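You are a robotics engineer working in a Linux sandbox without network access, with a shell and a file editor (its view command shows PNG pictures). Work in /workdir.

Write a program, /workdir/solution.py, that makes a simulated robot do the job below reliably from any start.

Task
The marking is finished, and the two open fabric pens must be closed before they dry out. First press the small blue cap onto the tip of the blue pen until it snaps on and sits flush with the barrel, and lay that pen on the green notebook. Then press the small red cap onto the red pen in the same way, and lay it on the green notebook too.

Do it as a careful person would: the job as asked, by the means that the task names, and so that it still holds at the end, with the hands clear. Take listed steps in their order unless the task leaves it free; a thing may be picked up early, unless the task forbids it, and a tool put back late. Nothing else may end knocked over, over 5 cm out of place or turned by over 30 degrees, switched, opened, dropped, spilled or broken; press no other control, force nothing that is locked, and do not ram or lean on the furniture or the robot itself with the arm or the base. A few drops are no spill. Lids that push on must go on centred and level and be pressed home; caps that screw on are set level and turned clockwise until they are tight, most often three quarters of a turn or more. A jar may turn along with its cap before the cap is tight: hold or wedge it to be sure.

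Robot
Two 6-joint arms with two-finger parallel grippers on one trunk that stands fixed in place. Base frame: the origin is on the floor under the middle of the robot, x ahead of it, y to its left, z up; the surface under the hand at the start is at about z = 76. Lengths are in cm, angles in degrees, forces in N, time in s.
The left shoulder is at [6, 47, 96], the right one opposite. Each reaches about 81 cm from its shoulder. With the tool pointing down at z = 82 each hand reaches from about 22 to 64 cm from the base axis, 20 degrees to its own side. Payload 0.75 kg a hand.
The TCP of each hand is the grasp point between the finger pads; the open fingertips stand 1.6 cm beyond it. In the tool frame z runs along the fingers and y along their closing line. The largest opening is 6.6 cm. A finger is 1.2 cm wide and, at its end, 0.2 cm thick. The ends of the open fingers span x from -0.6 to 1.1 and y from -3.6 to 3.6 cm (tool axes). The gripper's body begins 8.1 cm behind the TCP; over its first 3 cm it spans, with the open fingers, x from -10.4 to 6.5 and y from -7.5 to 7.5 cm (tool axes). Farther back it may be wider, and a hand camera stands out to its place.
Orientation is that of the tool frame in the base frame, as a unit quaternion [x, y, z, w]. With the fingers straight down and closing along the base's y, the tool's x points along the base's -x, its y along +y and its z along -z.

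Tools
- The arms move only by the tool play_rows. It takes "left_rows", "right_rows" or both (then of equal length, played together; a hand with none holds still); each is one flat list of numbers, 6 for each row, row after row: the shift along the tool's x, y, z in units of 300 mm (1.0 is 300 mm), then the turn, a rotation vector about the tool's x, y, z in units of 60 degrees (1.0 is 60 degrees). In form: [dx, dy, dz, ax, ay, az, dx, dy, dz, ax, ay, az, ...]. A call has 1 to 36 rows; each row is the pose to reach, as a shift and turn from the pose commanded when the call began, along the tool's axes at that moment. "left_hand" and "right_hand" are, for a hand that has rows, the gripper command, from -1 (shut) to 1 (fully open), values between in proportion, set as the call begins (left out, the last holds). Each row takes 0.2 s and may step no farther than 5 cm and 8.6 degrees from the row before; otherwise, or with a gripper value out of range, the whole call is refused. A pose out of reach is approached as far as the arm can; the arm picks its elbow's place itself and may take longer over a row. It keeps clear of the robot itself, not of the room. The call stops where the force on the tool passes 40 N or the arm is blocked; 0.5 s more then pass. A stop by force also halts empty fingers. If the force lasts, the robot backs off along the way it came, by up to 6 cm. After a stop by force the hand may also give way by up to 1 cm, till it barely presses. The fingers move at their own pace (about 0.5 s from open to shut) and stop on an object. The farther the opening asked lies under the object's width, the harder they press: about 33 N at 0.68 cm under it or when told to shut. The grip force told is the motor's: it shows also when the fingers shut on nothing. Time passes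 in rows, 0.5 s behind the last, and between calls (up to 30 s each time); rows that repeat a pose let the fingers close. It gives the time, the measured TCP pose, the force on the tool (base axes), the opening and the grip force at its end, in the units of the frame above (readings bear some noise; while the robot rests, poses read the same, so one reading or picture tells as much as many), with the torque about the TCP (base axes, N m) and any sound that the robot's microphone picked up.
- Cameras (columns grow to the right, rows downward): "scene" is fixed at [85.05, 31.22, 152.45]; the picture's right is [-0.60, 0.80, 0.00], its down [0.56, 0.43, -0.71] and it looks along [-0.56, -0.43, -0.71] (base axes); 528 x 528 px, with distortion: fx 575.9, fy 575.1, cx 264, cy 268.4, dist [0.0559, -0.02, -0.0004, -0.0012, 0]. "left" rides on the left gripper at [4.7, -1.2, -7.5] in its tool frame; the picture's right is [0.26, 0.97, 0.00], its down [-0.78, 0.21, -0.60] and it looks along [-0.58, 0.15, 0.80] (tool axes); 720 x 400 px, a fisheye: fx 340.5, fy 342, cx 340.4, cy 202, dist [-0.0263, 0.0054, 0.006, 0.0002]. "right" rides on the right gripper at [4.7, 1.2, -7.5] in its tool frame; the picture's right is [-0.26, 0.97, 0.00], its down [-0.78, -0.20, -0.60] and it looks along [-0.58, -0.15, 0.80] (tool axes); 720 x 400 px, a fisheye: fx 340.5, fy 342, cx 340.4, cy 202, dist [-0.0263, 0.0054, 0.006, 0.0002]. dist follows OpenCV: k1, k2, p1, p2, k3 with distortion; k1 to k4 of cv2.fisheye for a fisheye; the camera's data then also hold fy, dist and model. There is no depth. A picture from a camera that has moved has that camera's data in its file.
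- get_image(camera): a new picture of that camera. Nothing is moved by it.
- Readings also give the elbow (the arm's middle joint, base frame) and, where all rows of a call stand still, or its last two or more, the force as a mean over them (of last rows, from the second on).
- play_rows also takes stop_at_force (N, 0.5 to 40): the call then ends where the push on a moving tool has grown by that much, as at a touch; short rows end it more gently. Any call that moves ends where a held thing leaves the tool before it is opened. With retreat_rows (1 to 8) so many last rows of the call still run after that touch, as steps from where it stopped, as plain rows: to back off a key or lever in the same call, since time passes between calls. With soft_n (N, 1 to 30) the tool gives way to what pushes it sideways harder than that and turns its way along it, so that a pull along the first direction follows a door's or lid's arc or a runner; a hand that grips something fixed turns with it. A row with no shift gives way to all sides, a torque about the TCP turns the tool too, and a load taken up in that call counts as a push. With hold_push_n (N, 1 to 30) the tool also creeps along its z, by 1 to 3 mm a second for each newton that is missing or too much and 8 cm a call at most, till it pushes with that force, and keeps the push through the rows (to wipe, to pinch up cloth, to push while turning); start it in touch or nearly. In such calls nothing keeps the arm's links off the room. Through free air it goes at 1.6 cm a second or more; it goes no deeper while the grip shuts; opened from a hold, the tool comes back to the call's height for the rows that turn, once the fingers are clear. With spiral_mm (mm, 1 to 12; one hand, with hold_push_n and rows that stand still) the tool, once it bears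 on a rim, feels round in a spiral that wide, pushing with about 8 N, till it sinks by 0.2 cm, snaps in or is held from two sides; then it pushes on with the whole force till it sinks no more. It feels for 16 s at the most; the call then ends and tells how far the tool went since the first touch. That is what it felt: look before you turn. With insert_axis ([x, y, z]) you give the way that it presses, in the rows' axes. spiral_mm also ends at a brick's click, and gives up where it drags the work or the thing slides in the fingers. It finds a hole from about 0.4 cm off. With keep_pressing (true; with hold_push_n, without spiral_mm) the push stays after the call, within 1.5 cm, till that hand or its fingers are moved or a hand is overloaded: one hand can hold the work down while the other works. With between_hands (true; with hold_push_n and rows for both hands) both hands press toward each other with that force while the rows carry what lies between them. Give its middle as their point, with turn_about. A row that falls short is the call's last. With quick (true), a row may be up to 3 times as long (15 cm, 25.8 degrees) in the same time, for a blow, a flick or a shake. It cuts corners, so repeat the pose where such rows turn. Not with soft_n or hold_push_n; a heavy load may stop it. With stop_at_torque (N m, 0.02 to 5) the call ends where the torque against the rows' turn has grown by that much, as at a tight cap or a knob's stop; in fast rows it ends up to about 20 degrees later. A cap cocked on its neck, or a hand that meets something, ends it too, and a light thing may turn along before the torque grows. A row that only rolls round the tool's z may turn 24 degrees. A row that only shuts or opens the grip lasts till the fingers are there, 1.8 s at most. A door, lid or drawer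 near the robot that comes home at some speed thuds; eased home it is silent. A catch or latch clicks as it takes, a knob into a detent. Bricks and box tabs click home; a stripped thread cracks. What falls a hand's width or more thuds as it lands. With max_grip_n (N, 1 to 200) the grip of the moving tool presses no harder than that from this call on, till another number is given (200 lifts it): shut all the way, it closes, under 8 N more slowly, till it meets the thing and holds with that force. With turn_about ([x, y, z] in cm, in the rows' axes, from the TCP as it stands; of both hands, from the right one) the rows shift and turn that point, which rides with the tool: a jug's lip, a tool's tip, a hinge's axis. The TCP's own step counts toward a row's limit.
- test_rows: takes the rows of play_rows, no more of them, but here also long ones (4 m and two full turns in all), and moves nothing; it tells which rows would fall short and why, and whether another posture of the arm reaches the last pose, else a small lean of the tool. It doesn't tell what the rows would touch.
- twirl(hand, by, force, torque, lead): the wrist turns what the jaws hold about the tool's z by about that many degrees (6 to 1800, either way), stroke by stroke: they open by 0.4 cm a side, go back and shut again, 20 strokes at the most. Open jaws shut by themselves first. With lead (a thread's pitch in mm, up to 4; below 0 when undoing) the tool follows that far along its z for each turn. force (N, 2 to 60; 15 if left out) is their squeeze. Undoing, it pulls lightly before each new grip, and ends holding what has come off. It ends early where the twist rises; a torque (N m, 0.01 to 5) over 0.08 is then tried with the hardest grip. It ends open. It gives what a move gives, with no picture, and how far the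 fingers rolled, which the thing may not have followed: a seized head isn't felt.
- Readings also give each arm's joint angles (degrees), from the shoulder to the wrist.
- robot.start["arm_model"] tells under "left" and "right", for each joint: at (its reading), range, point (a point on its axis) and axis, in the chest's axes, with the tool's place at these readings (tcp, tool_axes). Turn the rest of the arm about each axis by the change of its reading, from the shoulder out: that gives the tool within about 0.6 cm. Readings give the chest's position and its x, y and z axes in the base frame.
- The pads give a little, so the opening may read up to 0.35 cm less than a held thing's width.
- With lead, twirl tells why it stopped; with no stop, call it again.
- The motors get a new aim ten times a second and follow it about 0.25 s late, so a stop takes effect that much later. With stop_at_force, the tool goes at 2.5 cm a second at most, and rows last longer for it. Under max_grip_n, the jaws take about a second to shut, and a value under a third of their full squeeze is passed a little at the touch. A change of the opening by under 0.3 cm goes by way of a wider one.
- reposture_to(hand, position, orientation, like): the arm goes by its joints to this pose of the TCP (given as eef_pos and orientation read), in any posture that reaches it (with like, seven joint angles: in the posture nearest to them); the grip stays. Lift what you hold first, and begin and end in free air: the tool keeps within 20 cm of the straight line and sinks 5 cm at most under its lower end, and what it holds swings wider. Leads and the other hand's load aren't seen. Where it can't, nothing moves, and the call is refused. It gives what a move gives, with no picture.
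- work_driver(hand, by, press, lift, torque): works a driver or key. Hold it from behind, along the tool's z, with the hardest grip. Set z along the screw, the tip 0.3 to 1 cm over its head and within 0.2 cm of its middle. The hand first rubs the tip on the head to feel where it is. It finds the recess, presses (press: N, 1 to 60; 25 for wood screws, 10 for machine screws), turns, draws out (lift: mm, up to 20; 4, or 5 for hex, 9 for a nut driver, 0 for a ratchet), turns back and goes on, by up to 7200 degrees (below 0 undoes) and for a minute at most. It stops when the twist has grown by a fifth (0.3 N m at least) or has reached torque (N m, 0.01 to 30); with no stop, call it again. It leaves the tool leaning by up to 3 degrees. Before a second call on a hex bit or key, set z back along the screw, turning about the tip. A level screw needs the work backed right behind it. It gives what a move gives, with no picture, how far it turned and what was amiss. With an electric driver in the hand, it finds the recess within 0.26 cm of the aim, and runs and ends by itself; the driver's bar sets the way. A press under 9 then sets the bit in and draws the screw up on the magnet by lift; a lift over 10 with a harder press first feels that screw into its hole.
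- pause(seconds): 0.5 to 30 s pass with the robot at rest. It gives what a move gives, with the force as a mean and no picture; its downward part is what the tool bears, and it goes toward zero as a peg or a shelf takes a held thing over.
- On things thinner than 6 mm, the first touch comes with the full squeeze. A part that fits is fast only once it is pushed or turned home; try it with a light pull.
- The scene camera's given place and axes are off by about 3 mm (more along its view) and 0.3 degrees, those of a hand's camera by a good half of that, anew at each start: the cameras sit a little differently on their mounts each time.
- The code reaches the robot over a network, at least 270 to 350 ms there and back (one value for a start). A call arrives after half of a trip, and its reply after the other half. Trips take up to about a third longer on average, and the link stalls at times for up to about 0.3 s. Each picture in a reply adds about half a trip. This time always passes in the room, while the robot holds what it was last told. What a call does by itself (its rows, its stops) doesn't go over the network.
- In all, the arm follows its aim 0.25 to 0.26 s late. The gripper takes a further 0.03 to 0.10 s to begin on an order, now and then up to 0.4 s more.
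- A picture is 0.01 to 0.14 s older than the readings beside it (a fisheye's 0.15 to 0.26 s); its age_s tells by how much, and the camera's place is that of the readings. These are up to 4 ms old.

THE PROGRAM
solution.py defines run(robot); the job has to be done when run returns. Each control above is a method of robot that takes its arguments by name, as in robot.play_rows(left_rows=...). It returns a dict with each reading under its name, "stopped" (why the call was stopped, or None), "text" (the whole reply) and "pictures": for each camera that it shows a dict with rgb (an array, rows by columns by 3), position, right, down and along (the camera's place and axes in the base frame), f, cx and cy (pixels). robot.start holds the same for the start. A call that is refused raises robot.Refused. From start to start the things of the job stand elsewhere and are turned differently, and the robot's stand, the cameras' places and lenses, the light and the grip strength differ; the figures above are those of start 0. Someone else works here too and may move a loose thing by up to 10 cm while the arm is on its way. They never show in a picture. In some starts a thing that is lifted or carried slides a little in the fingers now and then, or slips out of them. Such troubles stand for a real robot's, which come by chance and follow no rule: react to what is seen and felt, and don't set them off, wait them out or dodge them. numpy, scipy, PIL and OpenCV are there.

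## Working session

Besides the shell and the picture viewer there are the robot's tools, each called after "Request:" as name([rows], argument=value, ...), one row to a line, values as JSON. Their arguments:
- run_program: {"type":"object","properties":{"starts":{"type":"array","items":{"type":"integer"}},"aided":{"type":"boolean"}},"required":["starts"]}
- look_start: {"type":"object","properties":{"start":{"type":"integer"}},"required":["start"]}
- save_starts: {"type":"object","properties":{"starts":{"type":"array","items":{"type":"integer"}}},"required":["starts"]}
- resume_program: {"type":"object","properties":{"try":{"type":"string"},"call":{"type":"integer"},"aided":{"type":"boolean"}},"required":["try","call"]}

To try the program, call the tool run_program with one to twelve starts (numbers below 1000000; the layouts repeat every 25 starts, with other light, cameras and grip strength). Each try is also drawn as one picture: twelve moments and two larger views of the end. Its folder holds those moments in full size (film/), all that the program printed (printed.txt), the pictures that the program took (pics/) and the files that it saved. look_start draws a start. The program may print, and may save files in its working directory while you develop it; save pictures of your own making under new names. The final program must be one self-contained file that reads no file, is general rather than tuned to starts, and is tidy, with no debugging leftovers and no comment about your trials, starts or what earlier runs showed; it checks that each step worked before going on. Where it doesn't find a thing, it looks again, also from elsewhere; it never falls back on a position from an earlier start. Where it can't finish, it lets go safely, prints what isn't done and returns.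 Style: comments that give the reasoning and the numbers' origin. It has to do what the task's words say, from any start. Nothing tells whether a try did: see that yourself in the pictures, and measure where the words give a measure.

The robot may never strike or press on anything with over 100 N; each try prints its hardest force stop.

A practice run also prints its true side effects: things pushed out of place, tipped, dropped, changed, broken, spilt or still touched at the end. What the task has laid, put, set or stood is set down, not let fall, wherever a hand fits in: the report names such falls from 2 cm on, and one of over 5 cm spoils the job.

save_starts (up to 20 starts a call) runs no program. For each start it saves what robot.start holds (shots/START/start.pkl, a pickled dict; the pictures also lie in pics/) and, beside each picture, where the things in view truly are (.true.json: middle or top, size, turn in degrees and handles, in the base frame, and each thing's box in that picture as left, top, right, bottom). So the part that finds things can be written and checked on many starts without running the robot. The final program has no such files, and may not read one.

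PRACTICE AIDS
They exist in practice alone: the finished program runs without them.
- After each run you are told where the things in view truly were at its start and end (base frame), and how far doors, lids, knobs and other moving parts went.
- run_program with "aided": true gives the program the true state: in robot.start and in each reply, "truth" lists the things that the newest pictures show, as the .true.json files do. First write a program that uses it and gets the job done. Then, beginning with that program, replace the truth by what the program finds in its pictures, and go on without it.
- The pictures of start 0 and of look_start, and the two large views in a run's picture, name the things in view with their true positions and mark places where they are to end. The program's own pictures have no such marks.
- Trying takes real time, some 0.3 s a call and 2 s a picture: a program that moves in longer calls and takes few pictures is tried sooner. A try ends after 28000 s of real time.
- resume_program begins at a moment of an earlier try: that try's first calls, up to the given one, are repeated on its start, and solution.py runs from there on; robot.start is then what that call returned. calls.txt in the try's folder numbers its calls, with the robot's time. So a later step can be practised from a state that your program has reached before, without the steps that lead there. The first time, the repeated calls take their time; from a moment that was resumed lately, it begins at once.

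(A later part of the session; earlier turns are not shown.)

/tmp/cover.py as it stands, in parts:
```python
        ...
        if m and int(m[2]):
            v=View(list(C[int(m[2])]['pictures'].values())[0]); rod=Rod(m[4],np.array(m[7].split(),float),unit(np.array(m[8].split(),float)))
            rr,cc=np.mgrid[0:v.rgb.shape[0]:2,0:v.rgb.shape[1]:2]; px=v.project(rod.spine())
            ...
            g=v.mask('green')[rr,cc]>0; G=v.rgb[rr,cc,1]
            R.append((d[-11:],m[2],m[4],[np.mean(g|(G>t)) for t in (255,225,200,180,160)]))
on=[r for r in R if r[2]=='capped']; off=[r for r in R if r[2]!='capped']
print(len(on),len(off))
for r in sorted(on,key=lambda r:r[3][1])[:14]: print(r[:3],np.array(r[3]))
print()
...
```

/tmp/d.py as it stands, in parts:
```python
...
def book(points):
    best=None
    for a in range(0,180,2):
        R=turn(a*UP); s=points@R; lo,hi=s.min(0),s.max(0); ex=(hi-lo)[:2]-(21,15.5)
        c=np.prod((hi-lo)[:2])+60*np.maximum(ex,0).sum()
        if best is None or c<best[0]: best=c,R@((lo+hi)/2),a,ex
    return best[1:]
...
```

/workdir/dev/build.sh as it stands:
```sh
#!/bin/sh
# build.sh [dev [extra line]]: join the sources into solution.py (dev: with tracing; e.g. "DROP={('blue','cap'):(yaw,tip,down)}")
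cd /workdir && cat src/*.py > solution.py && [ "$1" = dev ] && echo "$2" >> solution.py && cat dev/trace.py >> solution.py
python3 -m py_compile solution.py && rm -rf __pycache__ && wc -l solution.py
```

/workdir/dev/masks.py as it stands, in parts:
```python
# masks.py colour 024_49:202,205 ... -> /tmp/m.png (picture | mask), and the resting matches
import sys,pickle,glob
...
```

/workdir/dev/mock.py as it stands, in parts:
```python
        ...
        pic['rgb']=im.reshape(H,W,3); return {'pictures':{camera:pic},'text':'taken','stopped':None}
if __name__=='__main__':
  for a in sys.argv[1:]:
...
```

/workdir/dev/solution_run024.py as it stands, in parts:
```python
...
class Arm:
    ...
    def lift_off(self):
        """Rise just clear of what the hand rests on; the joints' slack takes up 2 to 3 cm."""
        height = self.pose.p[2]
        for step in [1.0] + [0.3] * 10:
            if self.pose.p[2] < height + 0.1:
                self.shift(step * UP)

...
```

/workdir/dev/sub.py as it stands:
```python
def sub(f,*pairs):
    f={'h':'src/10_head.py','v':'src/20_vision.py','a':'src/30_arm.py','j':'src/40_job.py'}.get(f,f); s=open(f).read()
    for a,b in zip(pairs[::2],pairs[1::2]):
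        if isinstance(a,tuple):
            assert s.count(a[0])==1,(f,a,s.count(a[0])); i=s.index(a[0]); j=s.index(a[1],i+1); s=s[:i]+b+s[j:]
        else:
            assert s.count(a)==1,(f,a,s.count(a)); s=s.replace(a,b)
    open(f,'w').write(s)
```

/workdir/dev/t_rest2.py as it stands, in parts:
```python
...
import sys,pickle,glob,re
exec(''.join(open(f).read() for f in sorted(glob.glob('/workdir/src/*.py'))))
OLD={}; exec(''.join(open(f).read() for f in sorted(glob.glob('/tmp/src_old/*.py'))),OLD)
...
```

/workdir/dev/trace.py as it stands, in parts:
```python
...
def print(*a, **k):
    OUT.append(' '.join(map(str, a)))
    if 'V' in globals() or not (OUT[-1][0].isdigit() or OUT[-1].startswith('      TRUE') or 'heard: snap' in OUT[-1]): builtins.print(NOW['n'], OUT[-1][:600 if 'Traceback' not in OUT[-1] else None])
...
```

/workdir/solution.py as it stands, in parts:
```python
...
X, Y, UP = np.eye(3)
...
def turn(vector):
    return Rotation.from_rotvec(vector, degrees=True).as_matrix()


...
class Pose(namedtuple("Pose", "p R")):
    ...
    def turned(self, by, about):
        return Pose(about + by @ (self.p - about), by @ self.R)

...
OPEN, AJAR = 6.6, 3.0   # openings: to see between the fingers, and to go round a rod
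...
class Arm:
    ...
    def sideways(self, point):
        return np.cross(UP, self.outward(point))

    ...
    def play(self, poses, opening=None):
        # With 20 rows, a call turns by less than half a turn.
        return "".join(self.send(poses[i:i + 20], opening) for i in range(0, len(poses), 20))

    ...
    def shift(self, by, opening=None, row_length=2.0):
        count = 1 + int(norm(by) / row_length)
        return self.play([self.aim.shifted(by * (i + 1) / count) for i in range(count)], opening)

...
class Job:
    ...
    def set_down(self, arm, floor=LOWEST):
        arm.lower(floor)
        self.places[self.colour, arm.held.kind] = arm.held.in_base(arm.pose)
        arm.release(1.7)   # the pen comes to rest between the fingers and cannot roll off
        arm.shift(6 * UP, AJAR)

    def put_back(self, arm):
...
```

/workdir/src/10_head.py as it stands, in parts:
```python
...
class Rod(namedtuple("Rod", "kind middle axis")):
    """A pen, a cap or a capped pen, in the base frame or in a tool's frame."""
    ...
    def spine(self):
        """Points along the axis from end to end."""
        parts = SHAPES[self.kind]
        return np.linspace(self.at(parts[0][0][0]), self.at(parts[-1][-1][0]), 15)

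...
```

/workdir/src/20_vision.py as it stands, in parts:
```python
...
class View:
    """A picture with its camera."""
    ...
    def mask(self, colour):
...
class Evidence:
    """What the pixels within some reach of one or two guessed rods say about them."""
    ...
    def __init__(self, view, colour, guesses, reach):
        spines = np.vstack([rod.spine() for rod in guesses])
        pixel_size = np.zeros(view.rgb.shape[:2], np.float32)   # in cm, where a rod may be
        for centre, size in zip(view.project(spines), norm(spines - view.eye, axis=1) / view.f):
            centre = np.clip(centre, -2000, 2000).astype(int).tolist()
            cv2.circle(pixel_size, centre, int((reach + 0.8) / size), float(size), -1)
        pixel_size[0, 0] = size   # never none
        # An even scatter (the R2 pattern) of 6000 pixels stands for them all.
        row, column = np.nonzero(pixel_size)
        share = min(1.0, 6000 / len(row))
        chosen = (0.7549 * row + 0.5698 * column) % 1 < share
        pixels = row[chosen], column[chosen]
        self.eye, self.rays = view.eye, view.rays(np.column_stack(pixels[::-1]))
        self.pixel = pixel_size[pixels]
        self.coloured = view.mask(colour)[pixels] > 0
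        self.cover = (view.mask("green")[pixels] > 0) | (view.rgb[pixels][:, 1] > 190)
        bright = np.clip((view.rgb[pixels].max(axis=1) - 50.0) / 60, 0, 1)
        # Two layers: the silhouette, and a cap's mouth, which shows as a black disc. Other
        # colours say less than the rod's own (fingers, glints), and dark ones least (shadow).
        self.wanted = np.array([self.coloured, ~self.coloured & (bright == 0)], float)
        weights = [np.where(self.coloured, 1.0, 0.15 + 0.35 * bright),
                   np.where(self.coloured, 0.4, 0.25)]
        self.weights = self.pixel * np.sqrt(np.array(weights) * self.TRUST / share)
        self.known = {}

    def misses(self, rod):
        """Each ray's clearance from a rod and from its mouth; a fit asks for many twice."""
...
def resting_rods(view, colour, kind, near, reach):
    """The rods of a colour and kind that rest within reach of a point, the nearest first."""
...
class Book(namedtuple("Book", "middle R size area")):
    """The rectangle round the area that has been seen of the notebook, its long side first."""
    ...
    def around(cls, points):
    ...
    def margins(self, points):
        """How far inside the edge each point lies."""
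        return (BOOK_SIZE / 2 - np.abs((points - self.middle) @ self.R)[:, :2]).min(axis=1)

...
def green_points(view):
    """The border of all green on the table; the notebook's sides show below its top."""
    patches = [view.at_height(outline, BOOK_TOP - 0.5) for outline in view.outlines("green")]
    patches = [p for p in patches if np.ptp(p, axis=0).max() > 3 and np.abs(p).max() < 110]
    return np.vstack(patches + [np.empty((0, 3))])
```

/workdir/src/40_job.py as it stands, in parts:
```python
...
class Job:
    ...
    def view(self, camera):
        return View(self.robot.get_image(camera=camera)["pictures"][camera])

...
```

View /workdir/runs/030_start82/film.png

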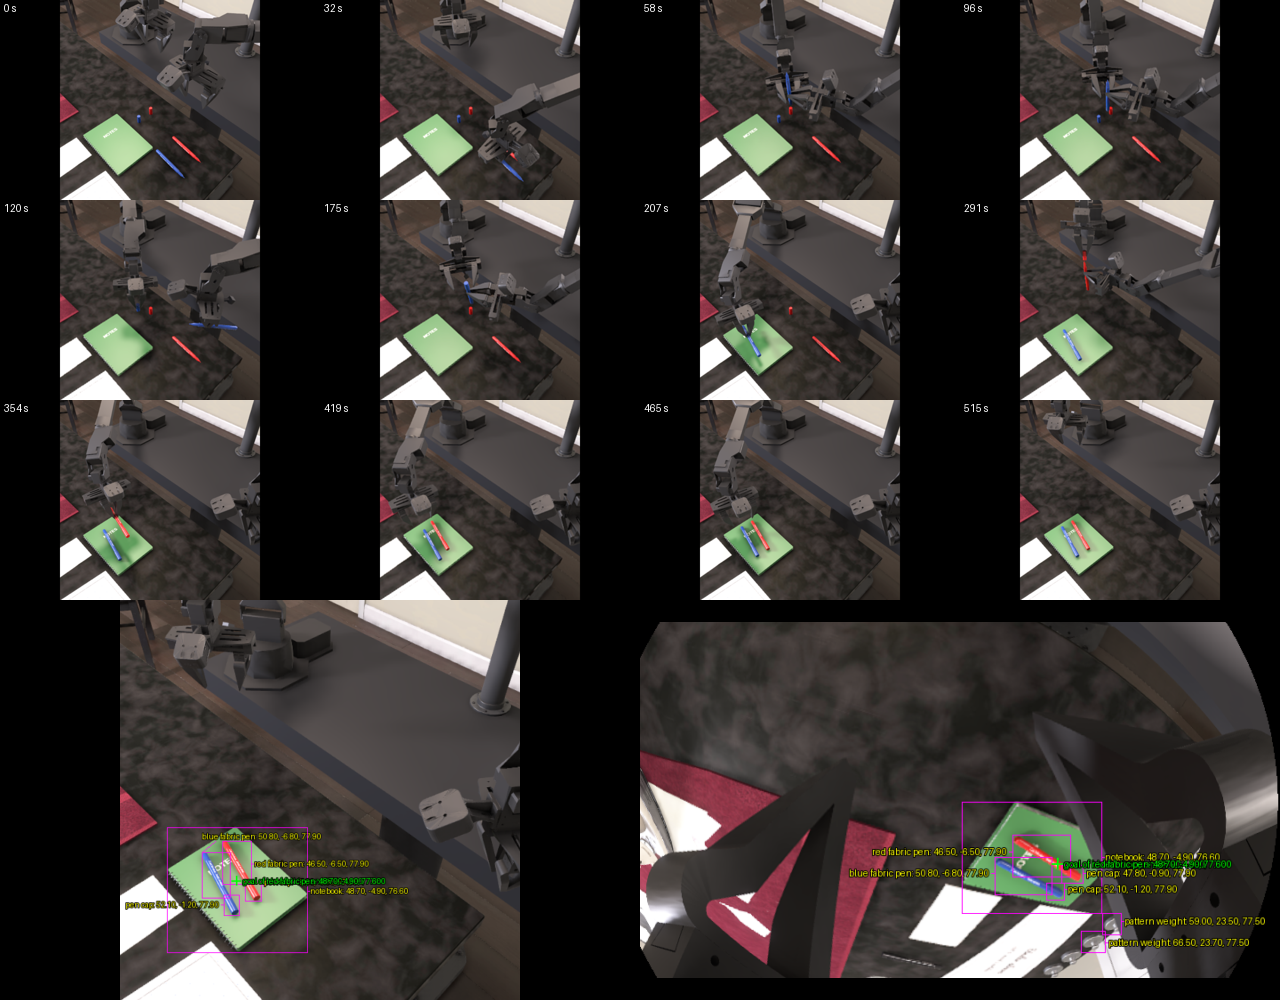

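```bash
cd /workdir && ls runs/030_start82; ls runs/030_start82/pics | grep png | tr '\n' ' '; echo; head -5 runs/030_start82/calls.txt; cat runs/030_start82/pics/$(ls runs/030_start82/pics | grep json | tail -1)
```

```text
calls.txt
film
film.png
pics
printed.txt
solution.py
000_left.png 000_right.png 000_scene.png 001_scene.png 005_left.png 007_left.png 023_left.png 024_left.png 030_left.png 034_right.png 036_right.png 039_right.png 041_right.png 051_right.png 053_right.png 057_left.png 059_left.png 062_left.png 064_left.png 066_left.png 076_left.png 080_right.png 083_right.png 089_right.png 092_left.png 094_left.png 095_right.png 098_left.png 099_right.png 101_left.png 102_right.png 122_left.png 123_left.png 125_left.png 129_right.png 131_right.png 133_right.png 135_right.png 143_right.png 145_right.png 146_scene.png 149_scene.png 159_right.png 162_left.png 164_left.png 175_left.png 176_left.png 179_right.png 181_right.png 188_right.png 191_left.png 194_left.png 195_right.png 198_left.png 199_right.png 201_left.png 202_right.png 222_left.png 223_left.png 225_left.png 229_right.png 231_right.png 233_right.png 235_right.png 244_right.png 246_right.png 247_scene.png 250_scene.png 259_right.png 260_scene.png 262_right.png 264_right.png 266_right.png 274_right.png 275_right.png 278_right.png 279_scene.png 282_scene.png 296_right.png 299_right.png 301_right.png 303_right.png 311_right.png 312_right.png 314_right.png 315_scene.png 318_scene.png 332_right.png 333_scene.png 335_right.png 337_right.png 339_right.png 347_right.png 348_right.png 350_right.png 351_scene.png 354_scene.png 367_right.png 
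1 0.7 s get_image
2 3.8 s play_rows
3 7.2 s play_rows
4 7.6 s get_image
5 10.7 s play_rows
{"position": [46.1, -17.2, 90.05], "right": [-0.8678, 0.4927, 0.0646], "down": [0.3882, 0.5909, 0.7072], "along": [0.3102, 0.6389, -0.704], "f": 340.5, "cx": 340.4, "cy": 202.0, "fy": 342.0, "dist": [-0.0263, 0.0054, 0.006, 0.0002], "model": "fisheye", "age_s": 0.189}
```

```bash
cd /workdir && cat > dev/pic.py <<'EOF'
# pic.py colour kind 030_82:259,262 ... : from pics/ (no log needed); cover ring and verdicts -> /tmp/m.png
import sys,json,glob
exec(''.join(open(f).read() for f in sorted(glob.glob('/workdir/src/*.py'))))
np.set_printoptions(precision=2,suppress=True)
def load(r,s,n):
    f=glob.glob(f'/workdir/runs/{r}_start{s}/pics/{n:03d}_*.png')[-1]; p=json.load(open(f[:-4]+'.json')); p['rgb']=cv2.imread(f)[...,::-1]; return View(p)
if __name__=='__main__':
    kind=sys.argv[1]; ims=[]
    for a in sys.argv[2:]:
        r,colour,ns=a.split(':'); r,s=r.split('_'); book=Book.around(green_points(load(r,s,1)))
        for n in map(int,ns.split(',')):
            v=load(r,s,n); rods=resting_rods(v,colour,kind,book.middle,60); im=v.rgb.copy()
            im[(v.mask('green')==0)&(v.rgb[...,1]<=190)]//=3
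            if rods:
                e=Evidence(v,colour,rods[:1],1); ring=np.abs(e.misses(rods[0])[0]-0.6)<0.3
                print(s,n,rods[0].middle,rods[0].axis,'cover',np.mean(e.cover[ring]).round(2),'margin',book.margins(rods[0].spine()).min().round(2),book.middle,book.size)
            for x in (v.rgb,im):
                x=np.ascontiguousarray(x[:,220:500]); cv2.putText(x,f'{s}:{n}',(5,20),0,0.7,(255,0,255),2); ims.append(x)
    while len(ims)%6: ims.append(ims[0]*0)
    cv2.imwrite('/tmp/m.png',np.vstack([np.hstack(ims[i:i+6]) for i in range(0,len(ims),6)])[...,::-1])
EOF
python3 dev/pic.py "capped pen" 030_82:red:259,262,296 030_82:blue:299,332,367
```

```text
82 259 [47.72 -4.56 76.75] [0.25 0.96 0.08] cover 0.64 margin 2.69 [48.91 -5.13 76.85] [21.47 15.08]
82 262 [47.65 -4.42 76.78] [0.25 0.97 0.07] cover 0.53 margin 2.55 [48.91 -5.13 76.85] [21.47 15.08]
82 296 [47.22 -5.9  76.83] [0.25 0.96 0.07] cover 0.82 margin 3.22 [48.91 -5.13 76.85] [21.47 15.08]
82 299 [51.54 -4.42 76.64] [0.25 0.97 0.07] cover 0.66 margin 2.54 [48.91 -5.13 76.85] [21.47 15.08]
82 332 [51.56 -5.46 76.82] [-0.24 -0.96 -0.11] cover 0.7 margin 2.94 [48.91 -5.13 76.85] [21.47 15.08]
82 367 [51.6  -5.32 76.81] [-0.25 -0.96 -0.11] cover 0.78 margin 3.1 [48.91 -5.13 76.85] [21.47 15.08]
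```

View /tmp/m.png

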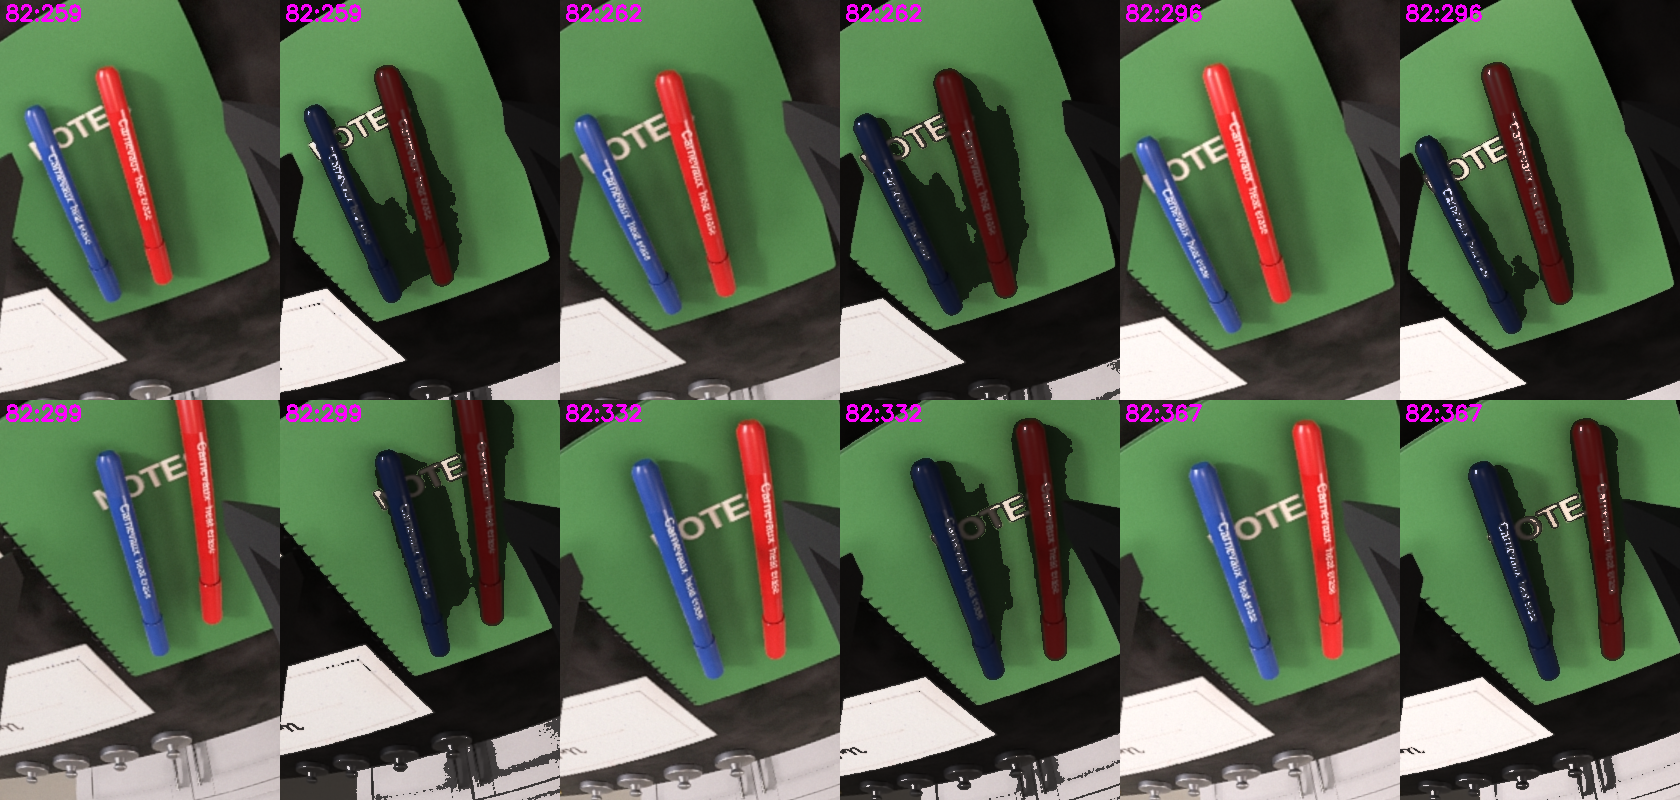

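```bash
cd /workdir && python3 - <<'EOF'
exec(open('dev/sub.py').read())
sub('v',"""        self.cover = (view.mask("green")[pixels] > 0) | (view.rgb[pixels][:, 1] > 190)
""","""        # The cover's green is a fifth stronger than the other channels, even in the arm's shadow.
        red, green, blue = view.rgb[pixels].T
        self.cover = (view.mask("green")[pixels] > 0) | (green > 1.2 * np.maximum(red, blue))
        self.cover |= green > 190
""")
s=open('/tmp/cover.py').read()
s=s.replace("rod=Rod(m[4],","rod=Rod(m[4].replace('capped','capped pen'),").replace("[np.mean(g|(G>t)) for t in (255,225,200,180,160)]","[np.mean(g|(G>190)|(G>t*v.rgb[rr,cc][:,[0,2]].max(axis=1))) for t in (99,1.3,1.2,1.15,1.1)]").replace("r[3][1])[:14]","r[3][2])[:14]")
open('/tmp/cover.py','w').write(s)
EOF
python3 dev/pic.py "capped pen" 030_82:red:259,262,296 030_82:blue:299,332,367 & python3 /tmp/cover.py '016*' '018*' '019*' '023*' '024*' '027*' '028*' '029*'; wait
```

```text
82 259 [47.55 -4.91 77.43] [0.26 0.97 0.02] cover 0.99 margin 3.03 [48.91 -5.13 76.85] [21.47 15.08]
82 262 [47.46 -4.9  77.42] [0.26 0.97 0.03] cover 0.98 margin 3.02 [48.91 -5.13 76.85] [21.47 15.08]
82 296 [47.04 -6.29 77.45] [0.26 0.97 0.03] cover 0.99 margin 2.82 [48.91 -5.13 76.85] [21.47 15.08]
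82 299 [51.33 -4.9  77.42] [0.25 0.97 0.01] cover 0.95 margin 3.02 [48.91 -5.13 76.85] [21.47 15.08]
82 332 [51.15 -6.65 77.43] [0.26 0.97 0.02] cover 0.97 margin 2.46 [48.91 -5.13 76.85] [21.47 15.08]
82 367 [51.16 -6.53 77.42] [0.27 0.96 0.02] cover 0.97 margin 2.6 [48.91 -5.13 76.85] [21.47 15.08]
254 506
('024_start48', '207', 'capped') [0.69 0.65 0.66 0.67 0.71]
('024_start48', '210', 'capped') [0.79 0.67 0.67 0.67 0.73]
('024_start49', '213', 'capped') [0.84 0.7  0.7  0.72 0.72]
('024_start49', '218', 'capped') [0.87 0.79 0.8  0.82 0.84]
('024_start48', '213', 'capped') [0.85 0.8  0.81 0.81 0.84]
('024_start49', '215', 'capped') [0.88 0.84 0.84 0.84 0.85]
('024_start49', '291', 'capped') [0.92 0.87 0.87 0.89 0.9 ]
('024_start49', '203', 'capped') [0.9  0.87 0.88 0.9  0.91]
('024_start49', '240', 'capped') [0.93 0.88 0.88 0.9  0.91]
('024_start49', '262', 'capped') [0.91 0.87 0.88 0.9  0.91]
('024_start49', '284', 'capped') [0.91 0.87 0.88 0.9  0.91]
('024_start49', '206', 'capped') [0.9  0.86 0.89 0.9  0.91]
('024_start49', '209', 'capped') [0.91 0.86 0.89 0.9  0.91]
('024_start49', '221', 'capped') [0.9  0.85 0.89 0.9  0.91]

('023_start35', '29', 'cap') [0.34 0.22 0.22 0.22 0.23]
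('028_start54', '20', 'cap') [0.36 0.18 0.19 0.2  0.21]
('029_start73', '24', 'cap') [0.38 0.11 0.11 0.12 0.14]
('/027_start8', '4', 'cap') [0.35 0.06 0.1  0.12 0.13]
('023_start39', '32', 'cap') [0.27 0.1  0.12 0.12 0.12]
('023_start36', '431', 'cap') [0.15 0.09 0.1  0.11 0.11]
('029_start63', '20', 'cap') [0.31 0.01 0.04 0.06 0.07]
('029_start69', '25', 'cap') [0.28 0.05 0.06 0.06 0.07]
('018_start29', '27', 'cap') [0.18 0.04 0.05 0.06 0.07]
('023_start39', '35', 'cap') [0.23 0.04 0.04 0.05 0.05]
```

View /workdir/runs/030_start74/film.png

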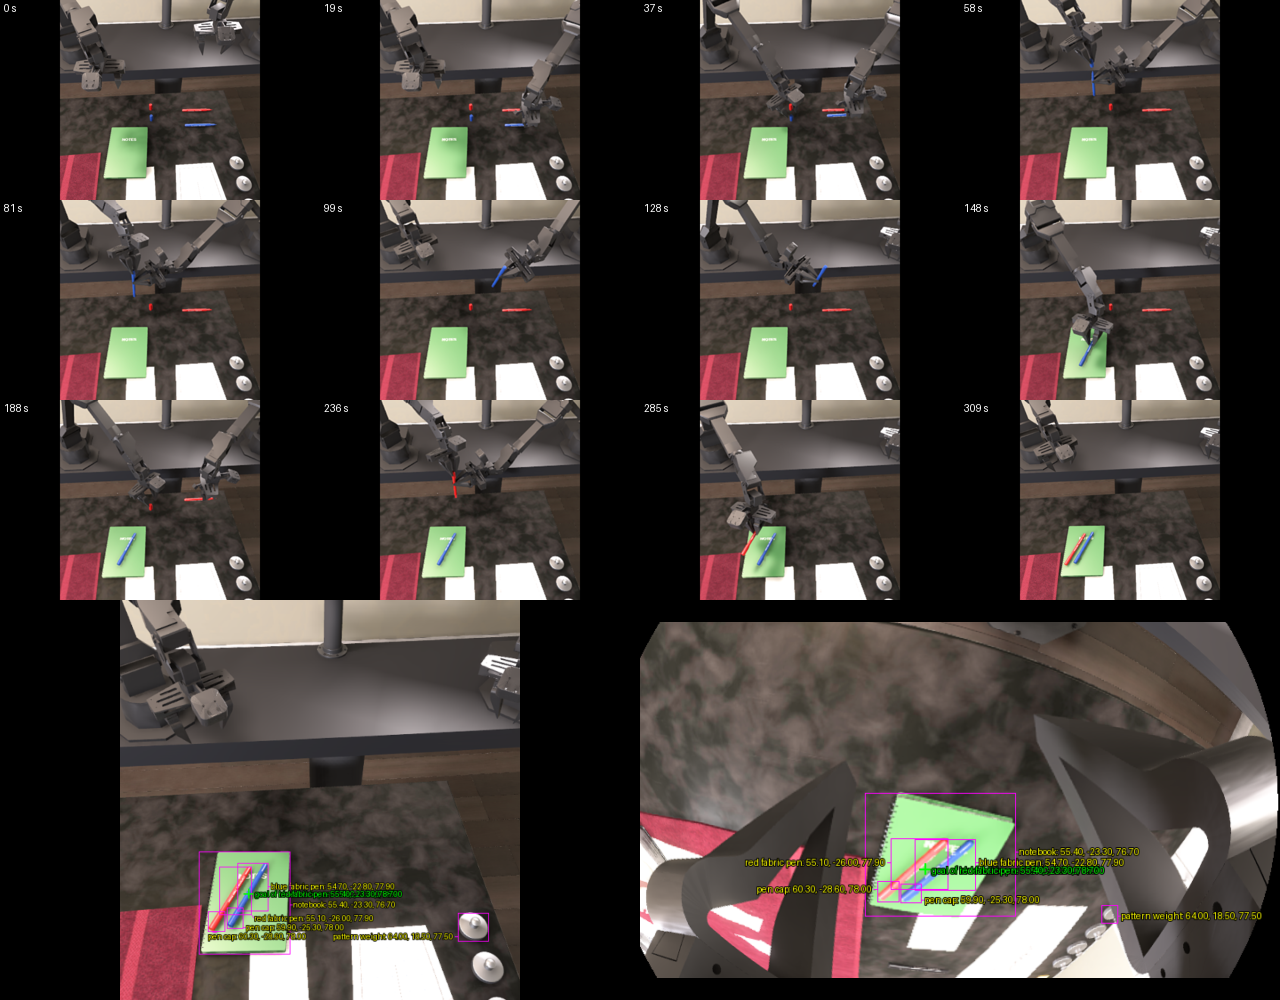

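```bash
cd /workdir && ls runs/030_start74/pics | grep png | tr '\n' ' '; ls runs/030_start74/film; sed -n 78,100p runs/030_start74/calls.txt | tr '\n' ';'; python3 - <<'EOF'
import glob,cv2,numpy as np
fs=sorted(glob.glob('/workdir/runs/030_start74/pics/*scene.png'))[1:]+sorted(glob.glob('/workdir/runs/030_start74/film/*'))[7:9]
ims=[]
for f in fs:
    im=cv2.resize(cv2.resize(cv2.imread(f),(528,528))[290:528,80:280],None,fx=2,fy=2); cv2.putText(im,f.split('/')[-1],(5,20),0,.6,(255,0,255),2); ims.append(im)
while len(ims)%4: ims.append(ims[0]*0)
cv2.imwrite('/tmp/m.png',np.vstack([np.hstack(ims[i:i+4]) for i in range(0,len(ims),4)]))
EOF
```

```text
000_left.png 000_right.png 000_scene.png 001_scene.png 003_left.png 006_left.png 022_left.png 023_left.png 026_right.png 029_right.png 037_right.png 041_left.png 044_left.png 045_right.png 049_left.png 050_right.png 053_left.png 054_right.png 075_left.png 076_left.png 079_left.png 083_right.png 085_right.png 088_right.png 090_right.png 092_right.png 100_right.png 102_right.png 103_scene.png 106_scene.png 117_right.png 121_left.png 123_left.png 136_left.png 137_left.png 139_right.png 142_right.png 149_right.png 152_left.png 155_left.png 156_right.png 160_left.png 161_right.png 164_left.png 165_right.png 183_left.png 184_left.png 186_left.png 190_right.png 192_right.png 194_right.png 196_right.png 198_right.png 206_right.png 209_right.png 210_scene.png 213_scene.png 222_right.png 224_right.png 00_0s.png
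01_19s.png
02_37s.png
03_58s.png
04_81s.png
05_99s.png
06_128s.png
07_148s.png
08_188s.png
09_236s.png
10_285s.png
11_309s.png
78 127.8 s play_rows;79 128.1 s get_image;80 133.5 s play_rows;81 133.8 s get_image;82 134.7 s get_image;83 136.7 s play_rows;84 138.9 s play_rows;85 139.2 s get_image;86 140.4 s play_rows;87 141.8 s play_rows;88 143.3 s play_rows;89 144.7 s play_rows;90 146.1 s play_rows;91 147.8 s play_rows;92 149.4 s play_rows;93 150.4 s play_rows;94 152.4 s play_rows;95 152.7 s get_image;96 158.0 s play_rows;97 159.2 s play_rows;98 159.5 s get_image;99 162.7 s play_rows;100 163.0 s get_image;
```

View /tmp/m.png

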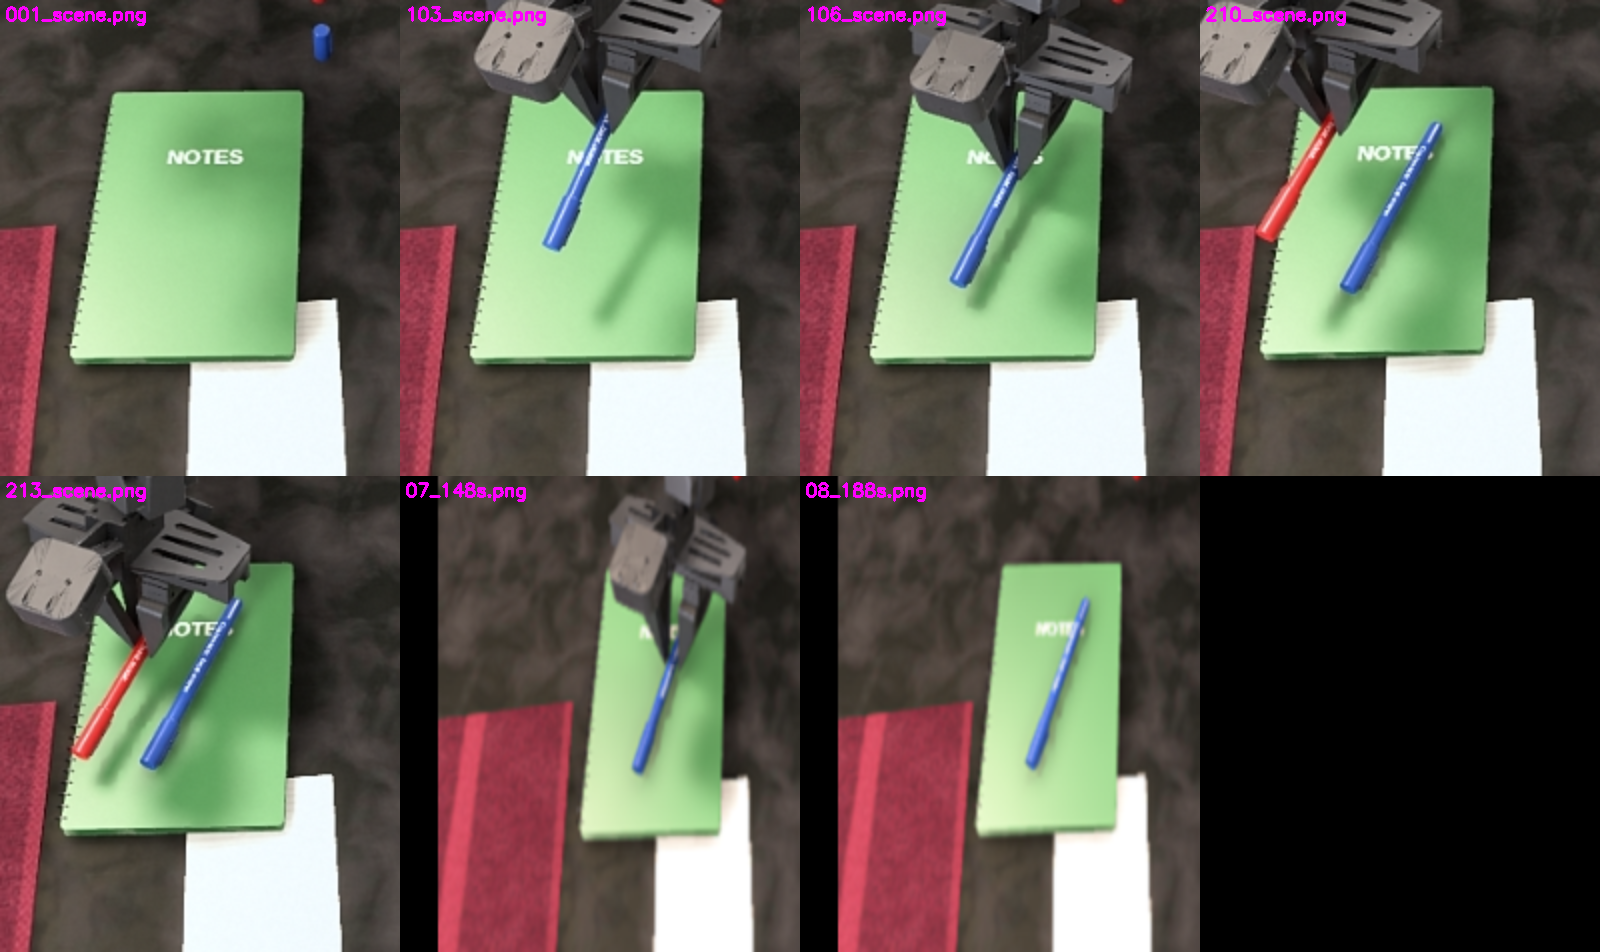

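```bash
cd /workdir && grep -l lift_off runs/*/solution.py | sed 's/_start.*//' | uniq; grep -h -A10 "def lift_off" $(grep -l lift_off runs/*/solution.py | tail -1); grep -h "lower .* 77.75" runs/02[789]*/trace.txt | sed 's/.*tips \([0-9.]*\).*/\1/' | sort -n | tr '\n' ' '; cat dev/fall.py; python3 dev/fall.py '027*'
```

```text
runs/010
runs/011
runs/012
runs/013
runs/014
runs/015
runs/016
runs/017
runs/018
runs/019
runs/020
runs/021
runs/022
runs/023
runs/024
runs/025
runs/026
    def lift_off(self):
        """Rise just clear of what the hand rests on; the joints' slack takes up 2 to 3 cm."""
        height = self.pose.p[2]
        for step in [1.0] + [0.3] * 10:
            if self.pose.p[2] < height + 0.1:
                self.shift(step * UP)

    def grip(self, rod):
        """Shut the fingers on a rod that was seen between them."""
        self.play([self.aim] * 4, 0.0)
        if not 0.6 < self.opening < 1.6:
76.13 76.13 76.13 76.14 77.56 77.57 77.59 77.60 77.63 77.63 77.65 77.67 77.67 77.67 77.67 77.68 77.69 77.70 77.70 77.71 77.71 77.71 77.71 77.72 77.72 77.72 77.72 77.73 77.73 77.74 77.74 77.75 77.75 77.75 77.75 77.76 77.76 77.76 77.77 77.77 77.77 77.77 77.77 77.77 77.77 77.78 77.78 77.79 77.79 77.79 77.79 77.80 77.82 77.82 77.82 77.82 77.82 77.83 77.83 77.84 77.84 77.84 77.84 77.84 77.84 77.85 77.86 77.91 77.92 77.96 77.98 78.03 # for each lay: true height of the pen's middle and ends over their resting height at release
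import sys,pickle,glob,re,numpy as np
from scipy.spatial.transform import Rotation
np.set_printoptions(precision=2,suppress=True)
A=[]
for d in sorted(sum((glob.glob('/workdir/runs/'+p) for p in sys.argv[1:]),[])):
    try: L=pickle.load(open(d+'/log.pkl','rb')); T=open(d+'/trace.txt').read()
    except Exception: continue
    C={e[1]:e[3] for e in L if e[0]=='call'}
    for m in re.finditer(r'^(\d+) \d+s set_down +(\w+) .*?-> None',T,re.M):
        n=int(m[1]); h=m[2]
        F=[e for e in L if e[0]=='fit' and e[1]<n][-1]
        if str(F[2][0])!='capped' or 'truth' not in C[F[1]]: continue
        k=F[1]; TR=C[k]['truth']+C[k+1].get('truth',[]); pen=[o for o in TR if o['name'].startswith(F[3])]
        caps=[o for o in TR if o['name']=='pen cap']
        if not pen or not caps: continue
        pen=np.array(pen[0]['centre']); cap=min((np.array(o['centre']) for o in caps),key=lambda c:np.linalg.norm(c-pen))
        r=[C[i] for i in range(k,0,-1) if h+'_eef_pos' in C[i]][0]; p=np.array(r[h+'_eef_pos']); R=Rotation.from_quat(r[h+'_orientation']).as_matrix()
        dz=C[n-1][h+'_eef_pos'][2]-p[2]; slope=(cap[2]-pen[2])/5.8; mid=pen[2]+dz-77.92
        hm=re.search(rf'^{k} \d+s held_match view\d+ capped\[(.*?)\]\[(.*?)\] -> \[capped\[(.*?)\]\[(.*?)\]',T,re.M)
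        v=[np.array(x.split(),float) for x in hm.groups()]
        depth=[(a+b*(0.35-a[0])/b[0])[2] for a,b in(v[:2],v[2:])]
        print(d.split('/')[-1],F[3],f'fall tail {mid-6.75*slope:.1f} mid {mid:.1f} cap {mid+7.5*slope:.1f}  w {r[h+"_grip_width"]} depth held {depth[0]:.2f} seen {depth[1]:.2f}  seen-true height {F[2][1][2]-pen[2]:.2f}'); A.append(mid)
print(np.mean(A),np.std(A),np.max(A))
027_start10 blue fall tail 1.6 mid 1.8 cap 2.0  w 0.73 depth held 0.47 seen 0.54  seen-true height -0.88
027_start10 red fall tail 1.2 mid 1.5 cap 1.7  w 0.83 depth held 0.56 seen 0.65  seen-true height -0.78
027_start11 blue fall tail 0.8 mid 1.1 cap 1.5  w 0.87 depth held 0.49 seen 0.70  seen-true height -0.36
027_start11 red fall tail 0.6 mid 1.0 cap 1.6  w 0.9 depth held 0.57 seen 0.73  seen-true height -0.34
027_start14 blue fall tail 1.0 mid 1.0 cap 1.0  w 0.9 depth held 0.59 seen 0.63  seen-true height -0.14
027_start14 red fall tail 1.1 mid 1.1 cap 1.1  w 0.89 depth held 0.48 seen 0.59  seen-true height -0.23
027_start17 blue fall tail 0.9 mid 0.9 cap 0.9  w 0.88 depth held 0.56 seen 0.74  seen-true height -0.00
027_start17 red fall tail 0.7 mid 0.7 cap 0.7  w 0.86 depth held 0.37 seen 0.57  seen-true height 0.05
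027_start18 blue fall tail 1.1 mid 1.2 cap 1.3  w 0.86 depth held 0.44 seen 0.58  seen-true height 0.04
027_start18 red fall tail 0.8 mid 0.9 cap 1.1  w 0.86 depth held 0.49 seen 0.63  seen-true height 0.05
027_start22 blue fall tail 1.4 mid 1.3 cap 1.2  w 0.74 depth held 0.56 seen 0.74  seen-true height -0.66
027_start22 red fall tail 1.7 mid 1.6 cap 1.5  w 0.68 depth held 0.45 seen 0.31  seen-true height -0.46
027_start24 blue fall tail 0.9 mid 0.7 cap 0.4  w 0.88 depth held 0.55 seen 0.67  seen-true height 0.19
027_start24 red fall tail 1.0 mid 0.8 cap 0.5  w 0.88 depth held 0.56 seen 0.53  seen-true height 0.32
027_start5 blue fall tail 1.2 mid 1.0 cap 0.9  w 0.81 depth held 0.55 seen 0.67  seen-true height -0.43
027_start5 red fall tail 1.7 mid 0.6 cap -0.5  w 0.88 depth held 0.58 seen 0.72  seen-true height -0.32
027_start6 blue fall tail 1.3 mid 1.2 cap 1.1  w 0.76 depth held 0.60 seen 0.68  seen-true height -0.48
027_start6 red fall tail 1.2 mid 1.0 cap 0.9  w 0.82 depth held 0.53 seen 0.54  seen-true height -0.24
027_start8 blue fall tail 0.6 mid 0.5 cap 0.4  w 0.9 depth held 0.68 seen 0.86  seen-true height 0.19
027_start8 red fall tail 0.7 mid 0.5 cap 0.3  w 0.9 depth held 0.41 seen 0.61  seen-true height 0.33
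1.0289999999999992 0.33938031763789633 1.789999999999992
```

View /workdir/runs/030_start80/film.png

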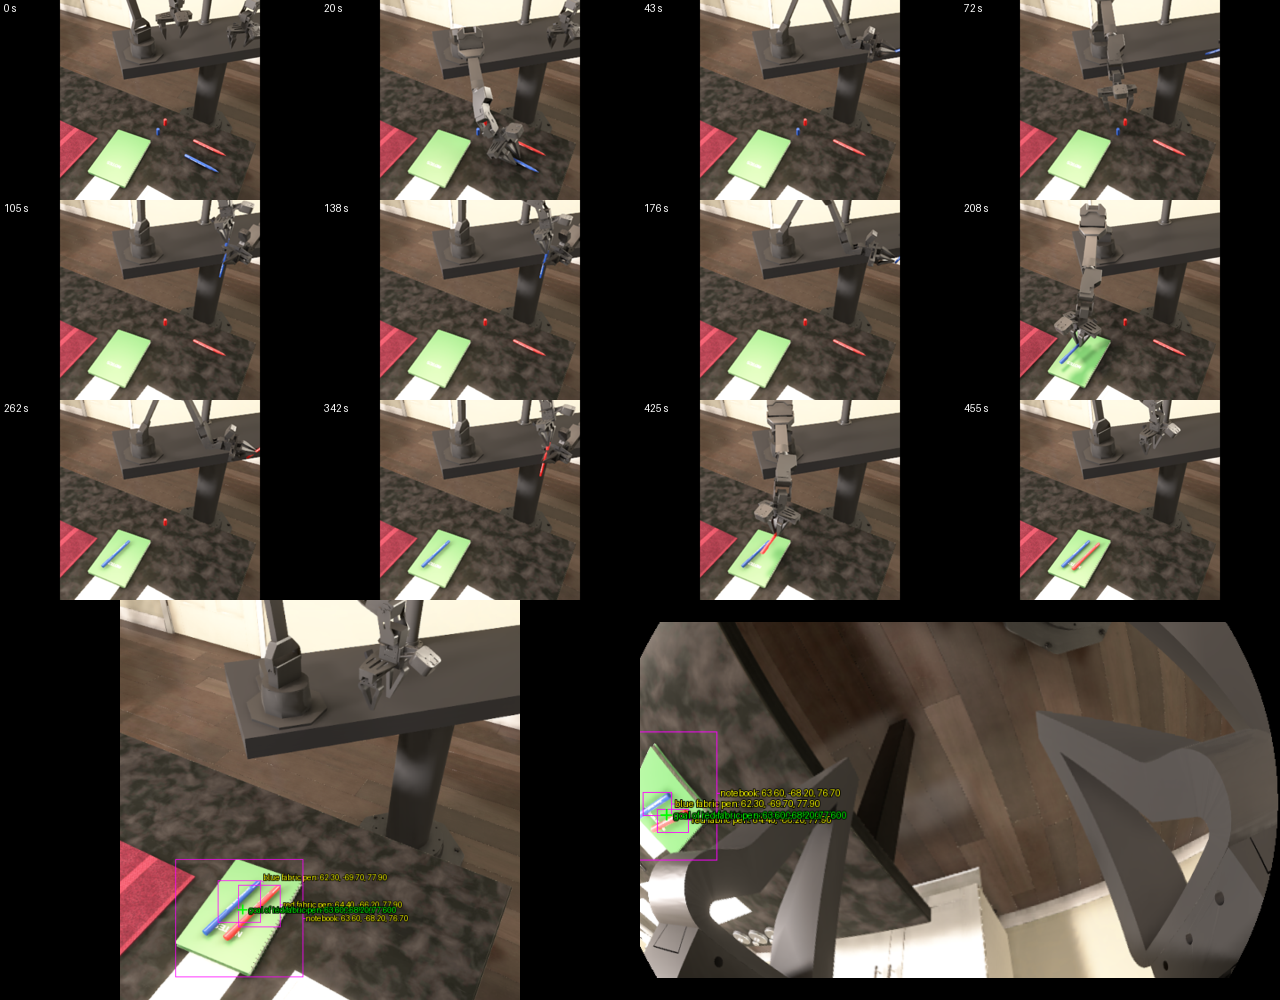

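```bash
cd /workdir && cp runs/030_start74/solution.py dev/solution_run030.py && python3 - <<'EOF'
exec(open('dev/sub.py').read())
sub('a','''    def grip(self, rod):
''','''    def lift_off(self, opening):
        """Rise by about 5, turning the shoulder alone.

        In a straight rise the wrist, having less friction, starts first and drags the fingertips.
        """
        start, axis = self.aim, -self.sideways(self.aim.p)
        self.play([start.turned(turn(by * axis), self.shoulder) for by in (2, 4, 6)], opening)

    def grip(self, rod):
''')
sub('j',"        arm.shift(6 * UP, AJAR)\n","        arm.lift_off(AJAR)\n")
EOF
awk 'length>100 {print FILENAME":"FNR": "$0}' src/*.py; dev/build.sh dev && ( (python3 dev/mock.py 0 3:3 | tail -12) & (python3 dev/mock.py 5 1:1 | tail -8); wait )
```

```text
1467 solution.py
===== 5
Both pens are capped and lie on the notebook.
OK t 324 calls 147 pics 63 [3.2, 3.6]
===== 1:1
EVENT slide 92 left ('red', 'pen') [36.77  0.21 95.81] [0.31 0.2  0.93]
Both pens are capped and lie on the notebook.
OK t 239 calls 113 pics 50 [3.5, 2.8]
Both pens are capped and lie on the notebook.
OK t 253 calls 117 pics 51 [3.5, 3.5]
===== 3:3
EVENT drop 16 right ('blue', 'cap') [ 34.75 -13.83  76.55] [-0.91  0.41  0.  ]
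Trying again: the right hand has lost what it held.
EVENT slide 32 left ('blue', 'pen') [33.85  0.26 89.32] [ 0.   -0.01  1.  ]
Trying again: the nib has not gone into the cap.
Trying again: the pen has slid in the fingers.
EVENT drop 149 left ('blue', 'pen') [28.93 -0.91 76.55] [-0.1 -1.   0. ]
Trying again: the left hand has lost what it held.
Both pens are capped and lie on the notebook.
OK t 506 calls 236 pics 82 [2.9, 3.3]
```

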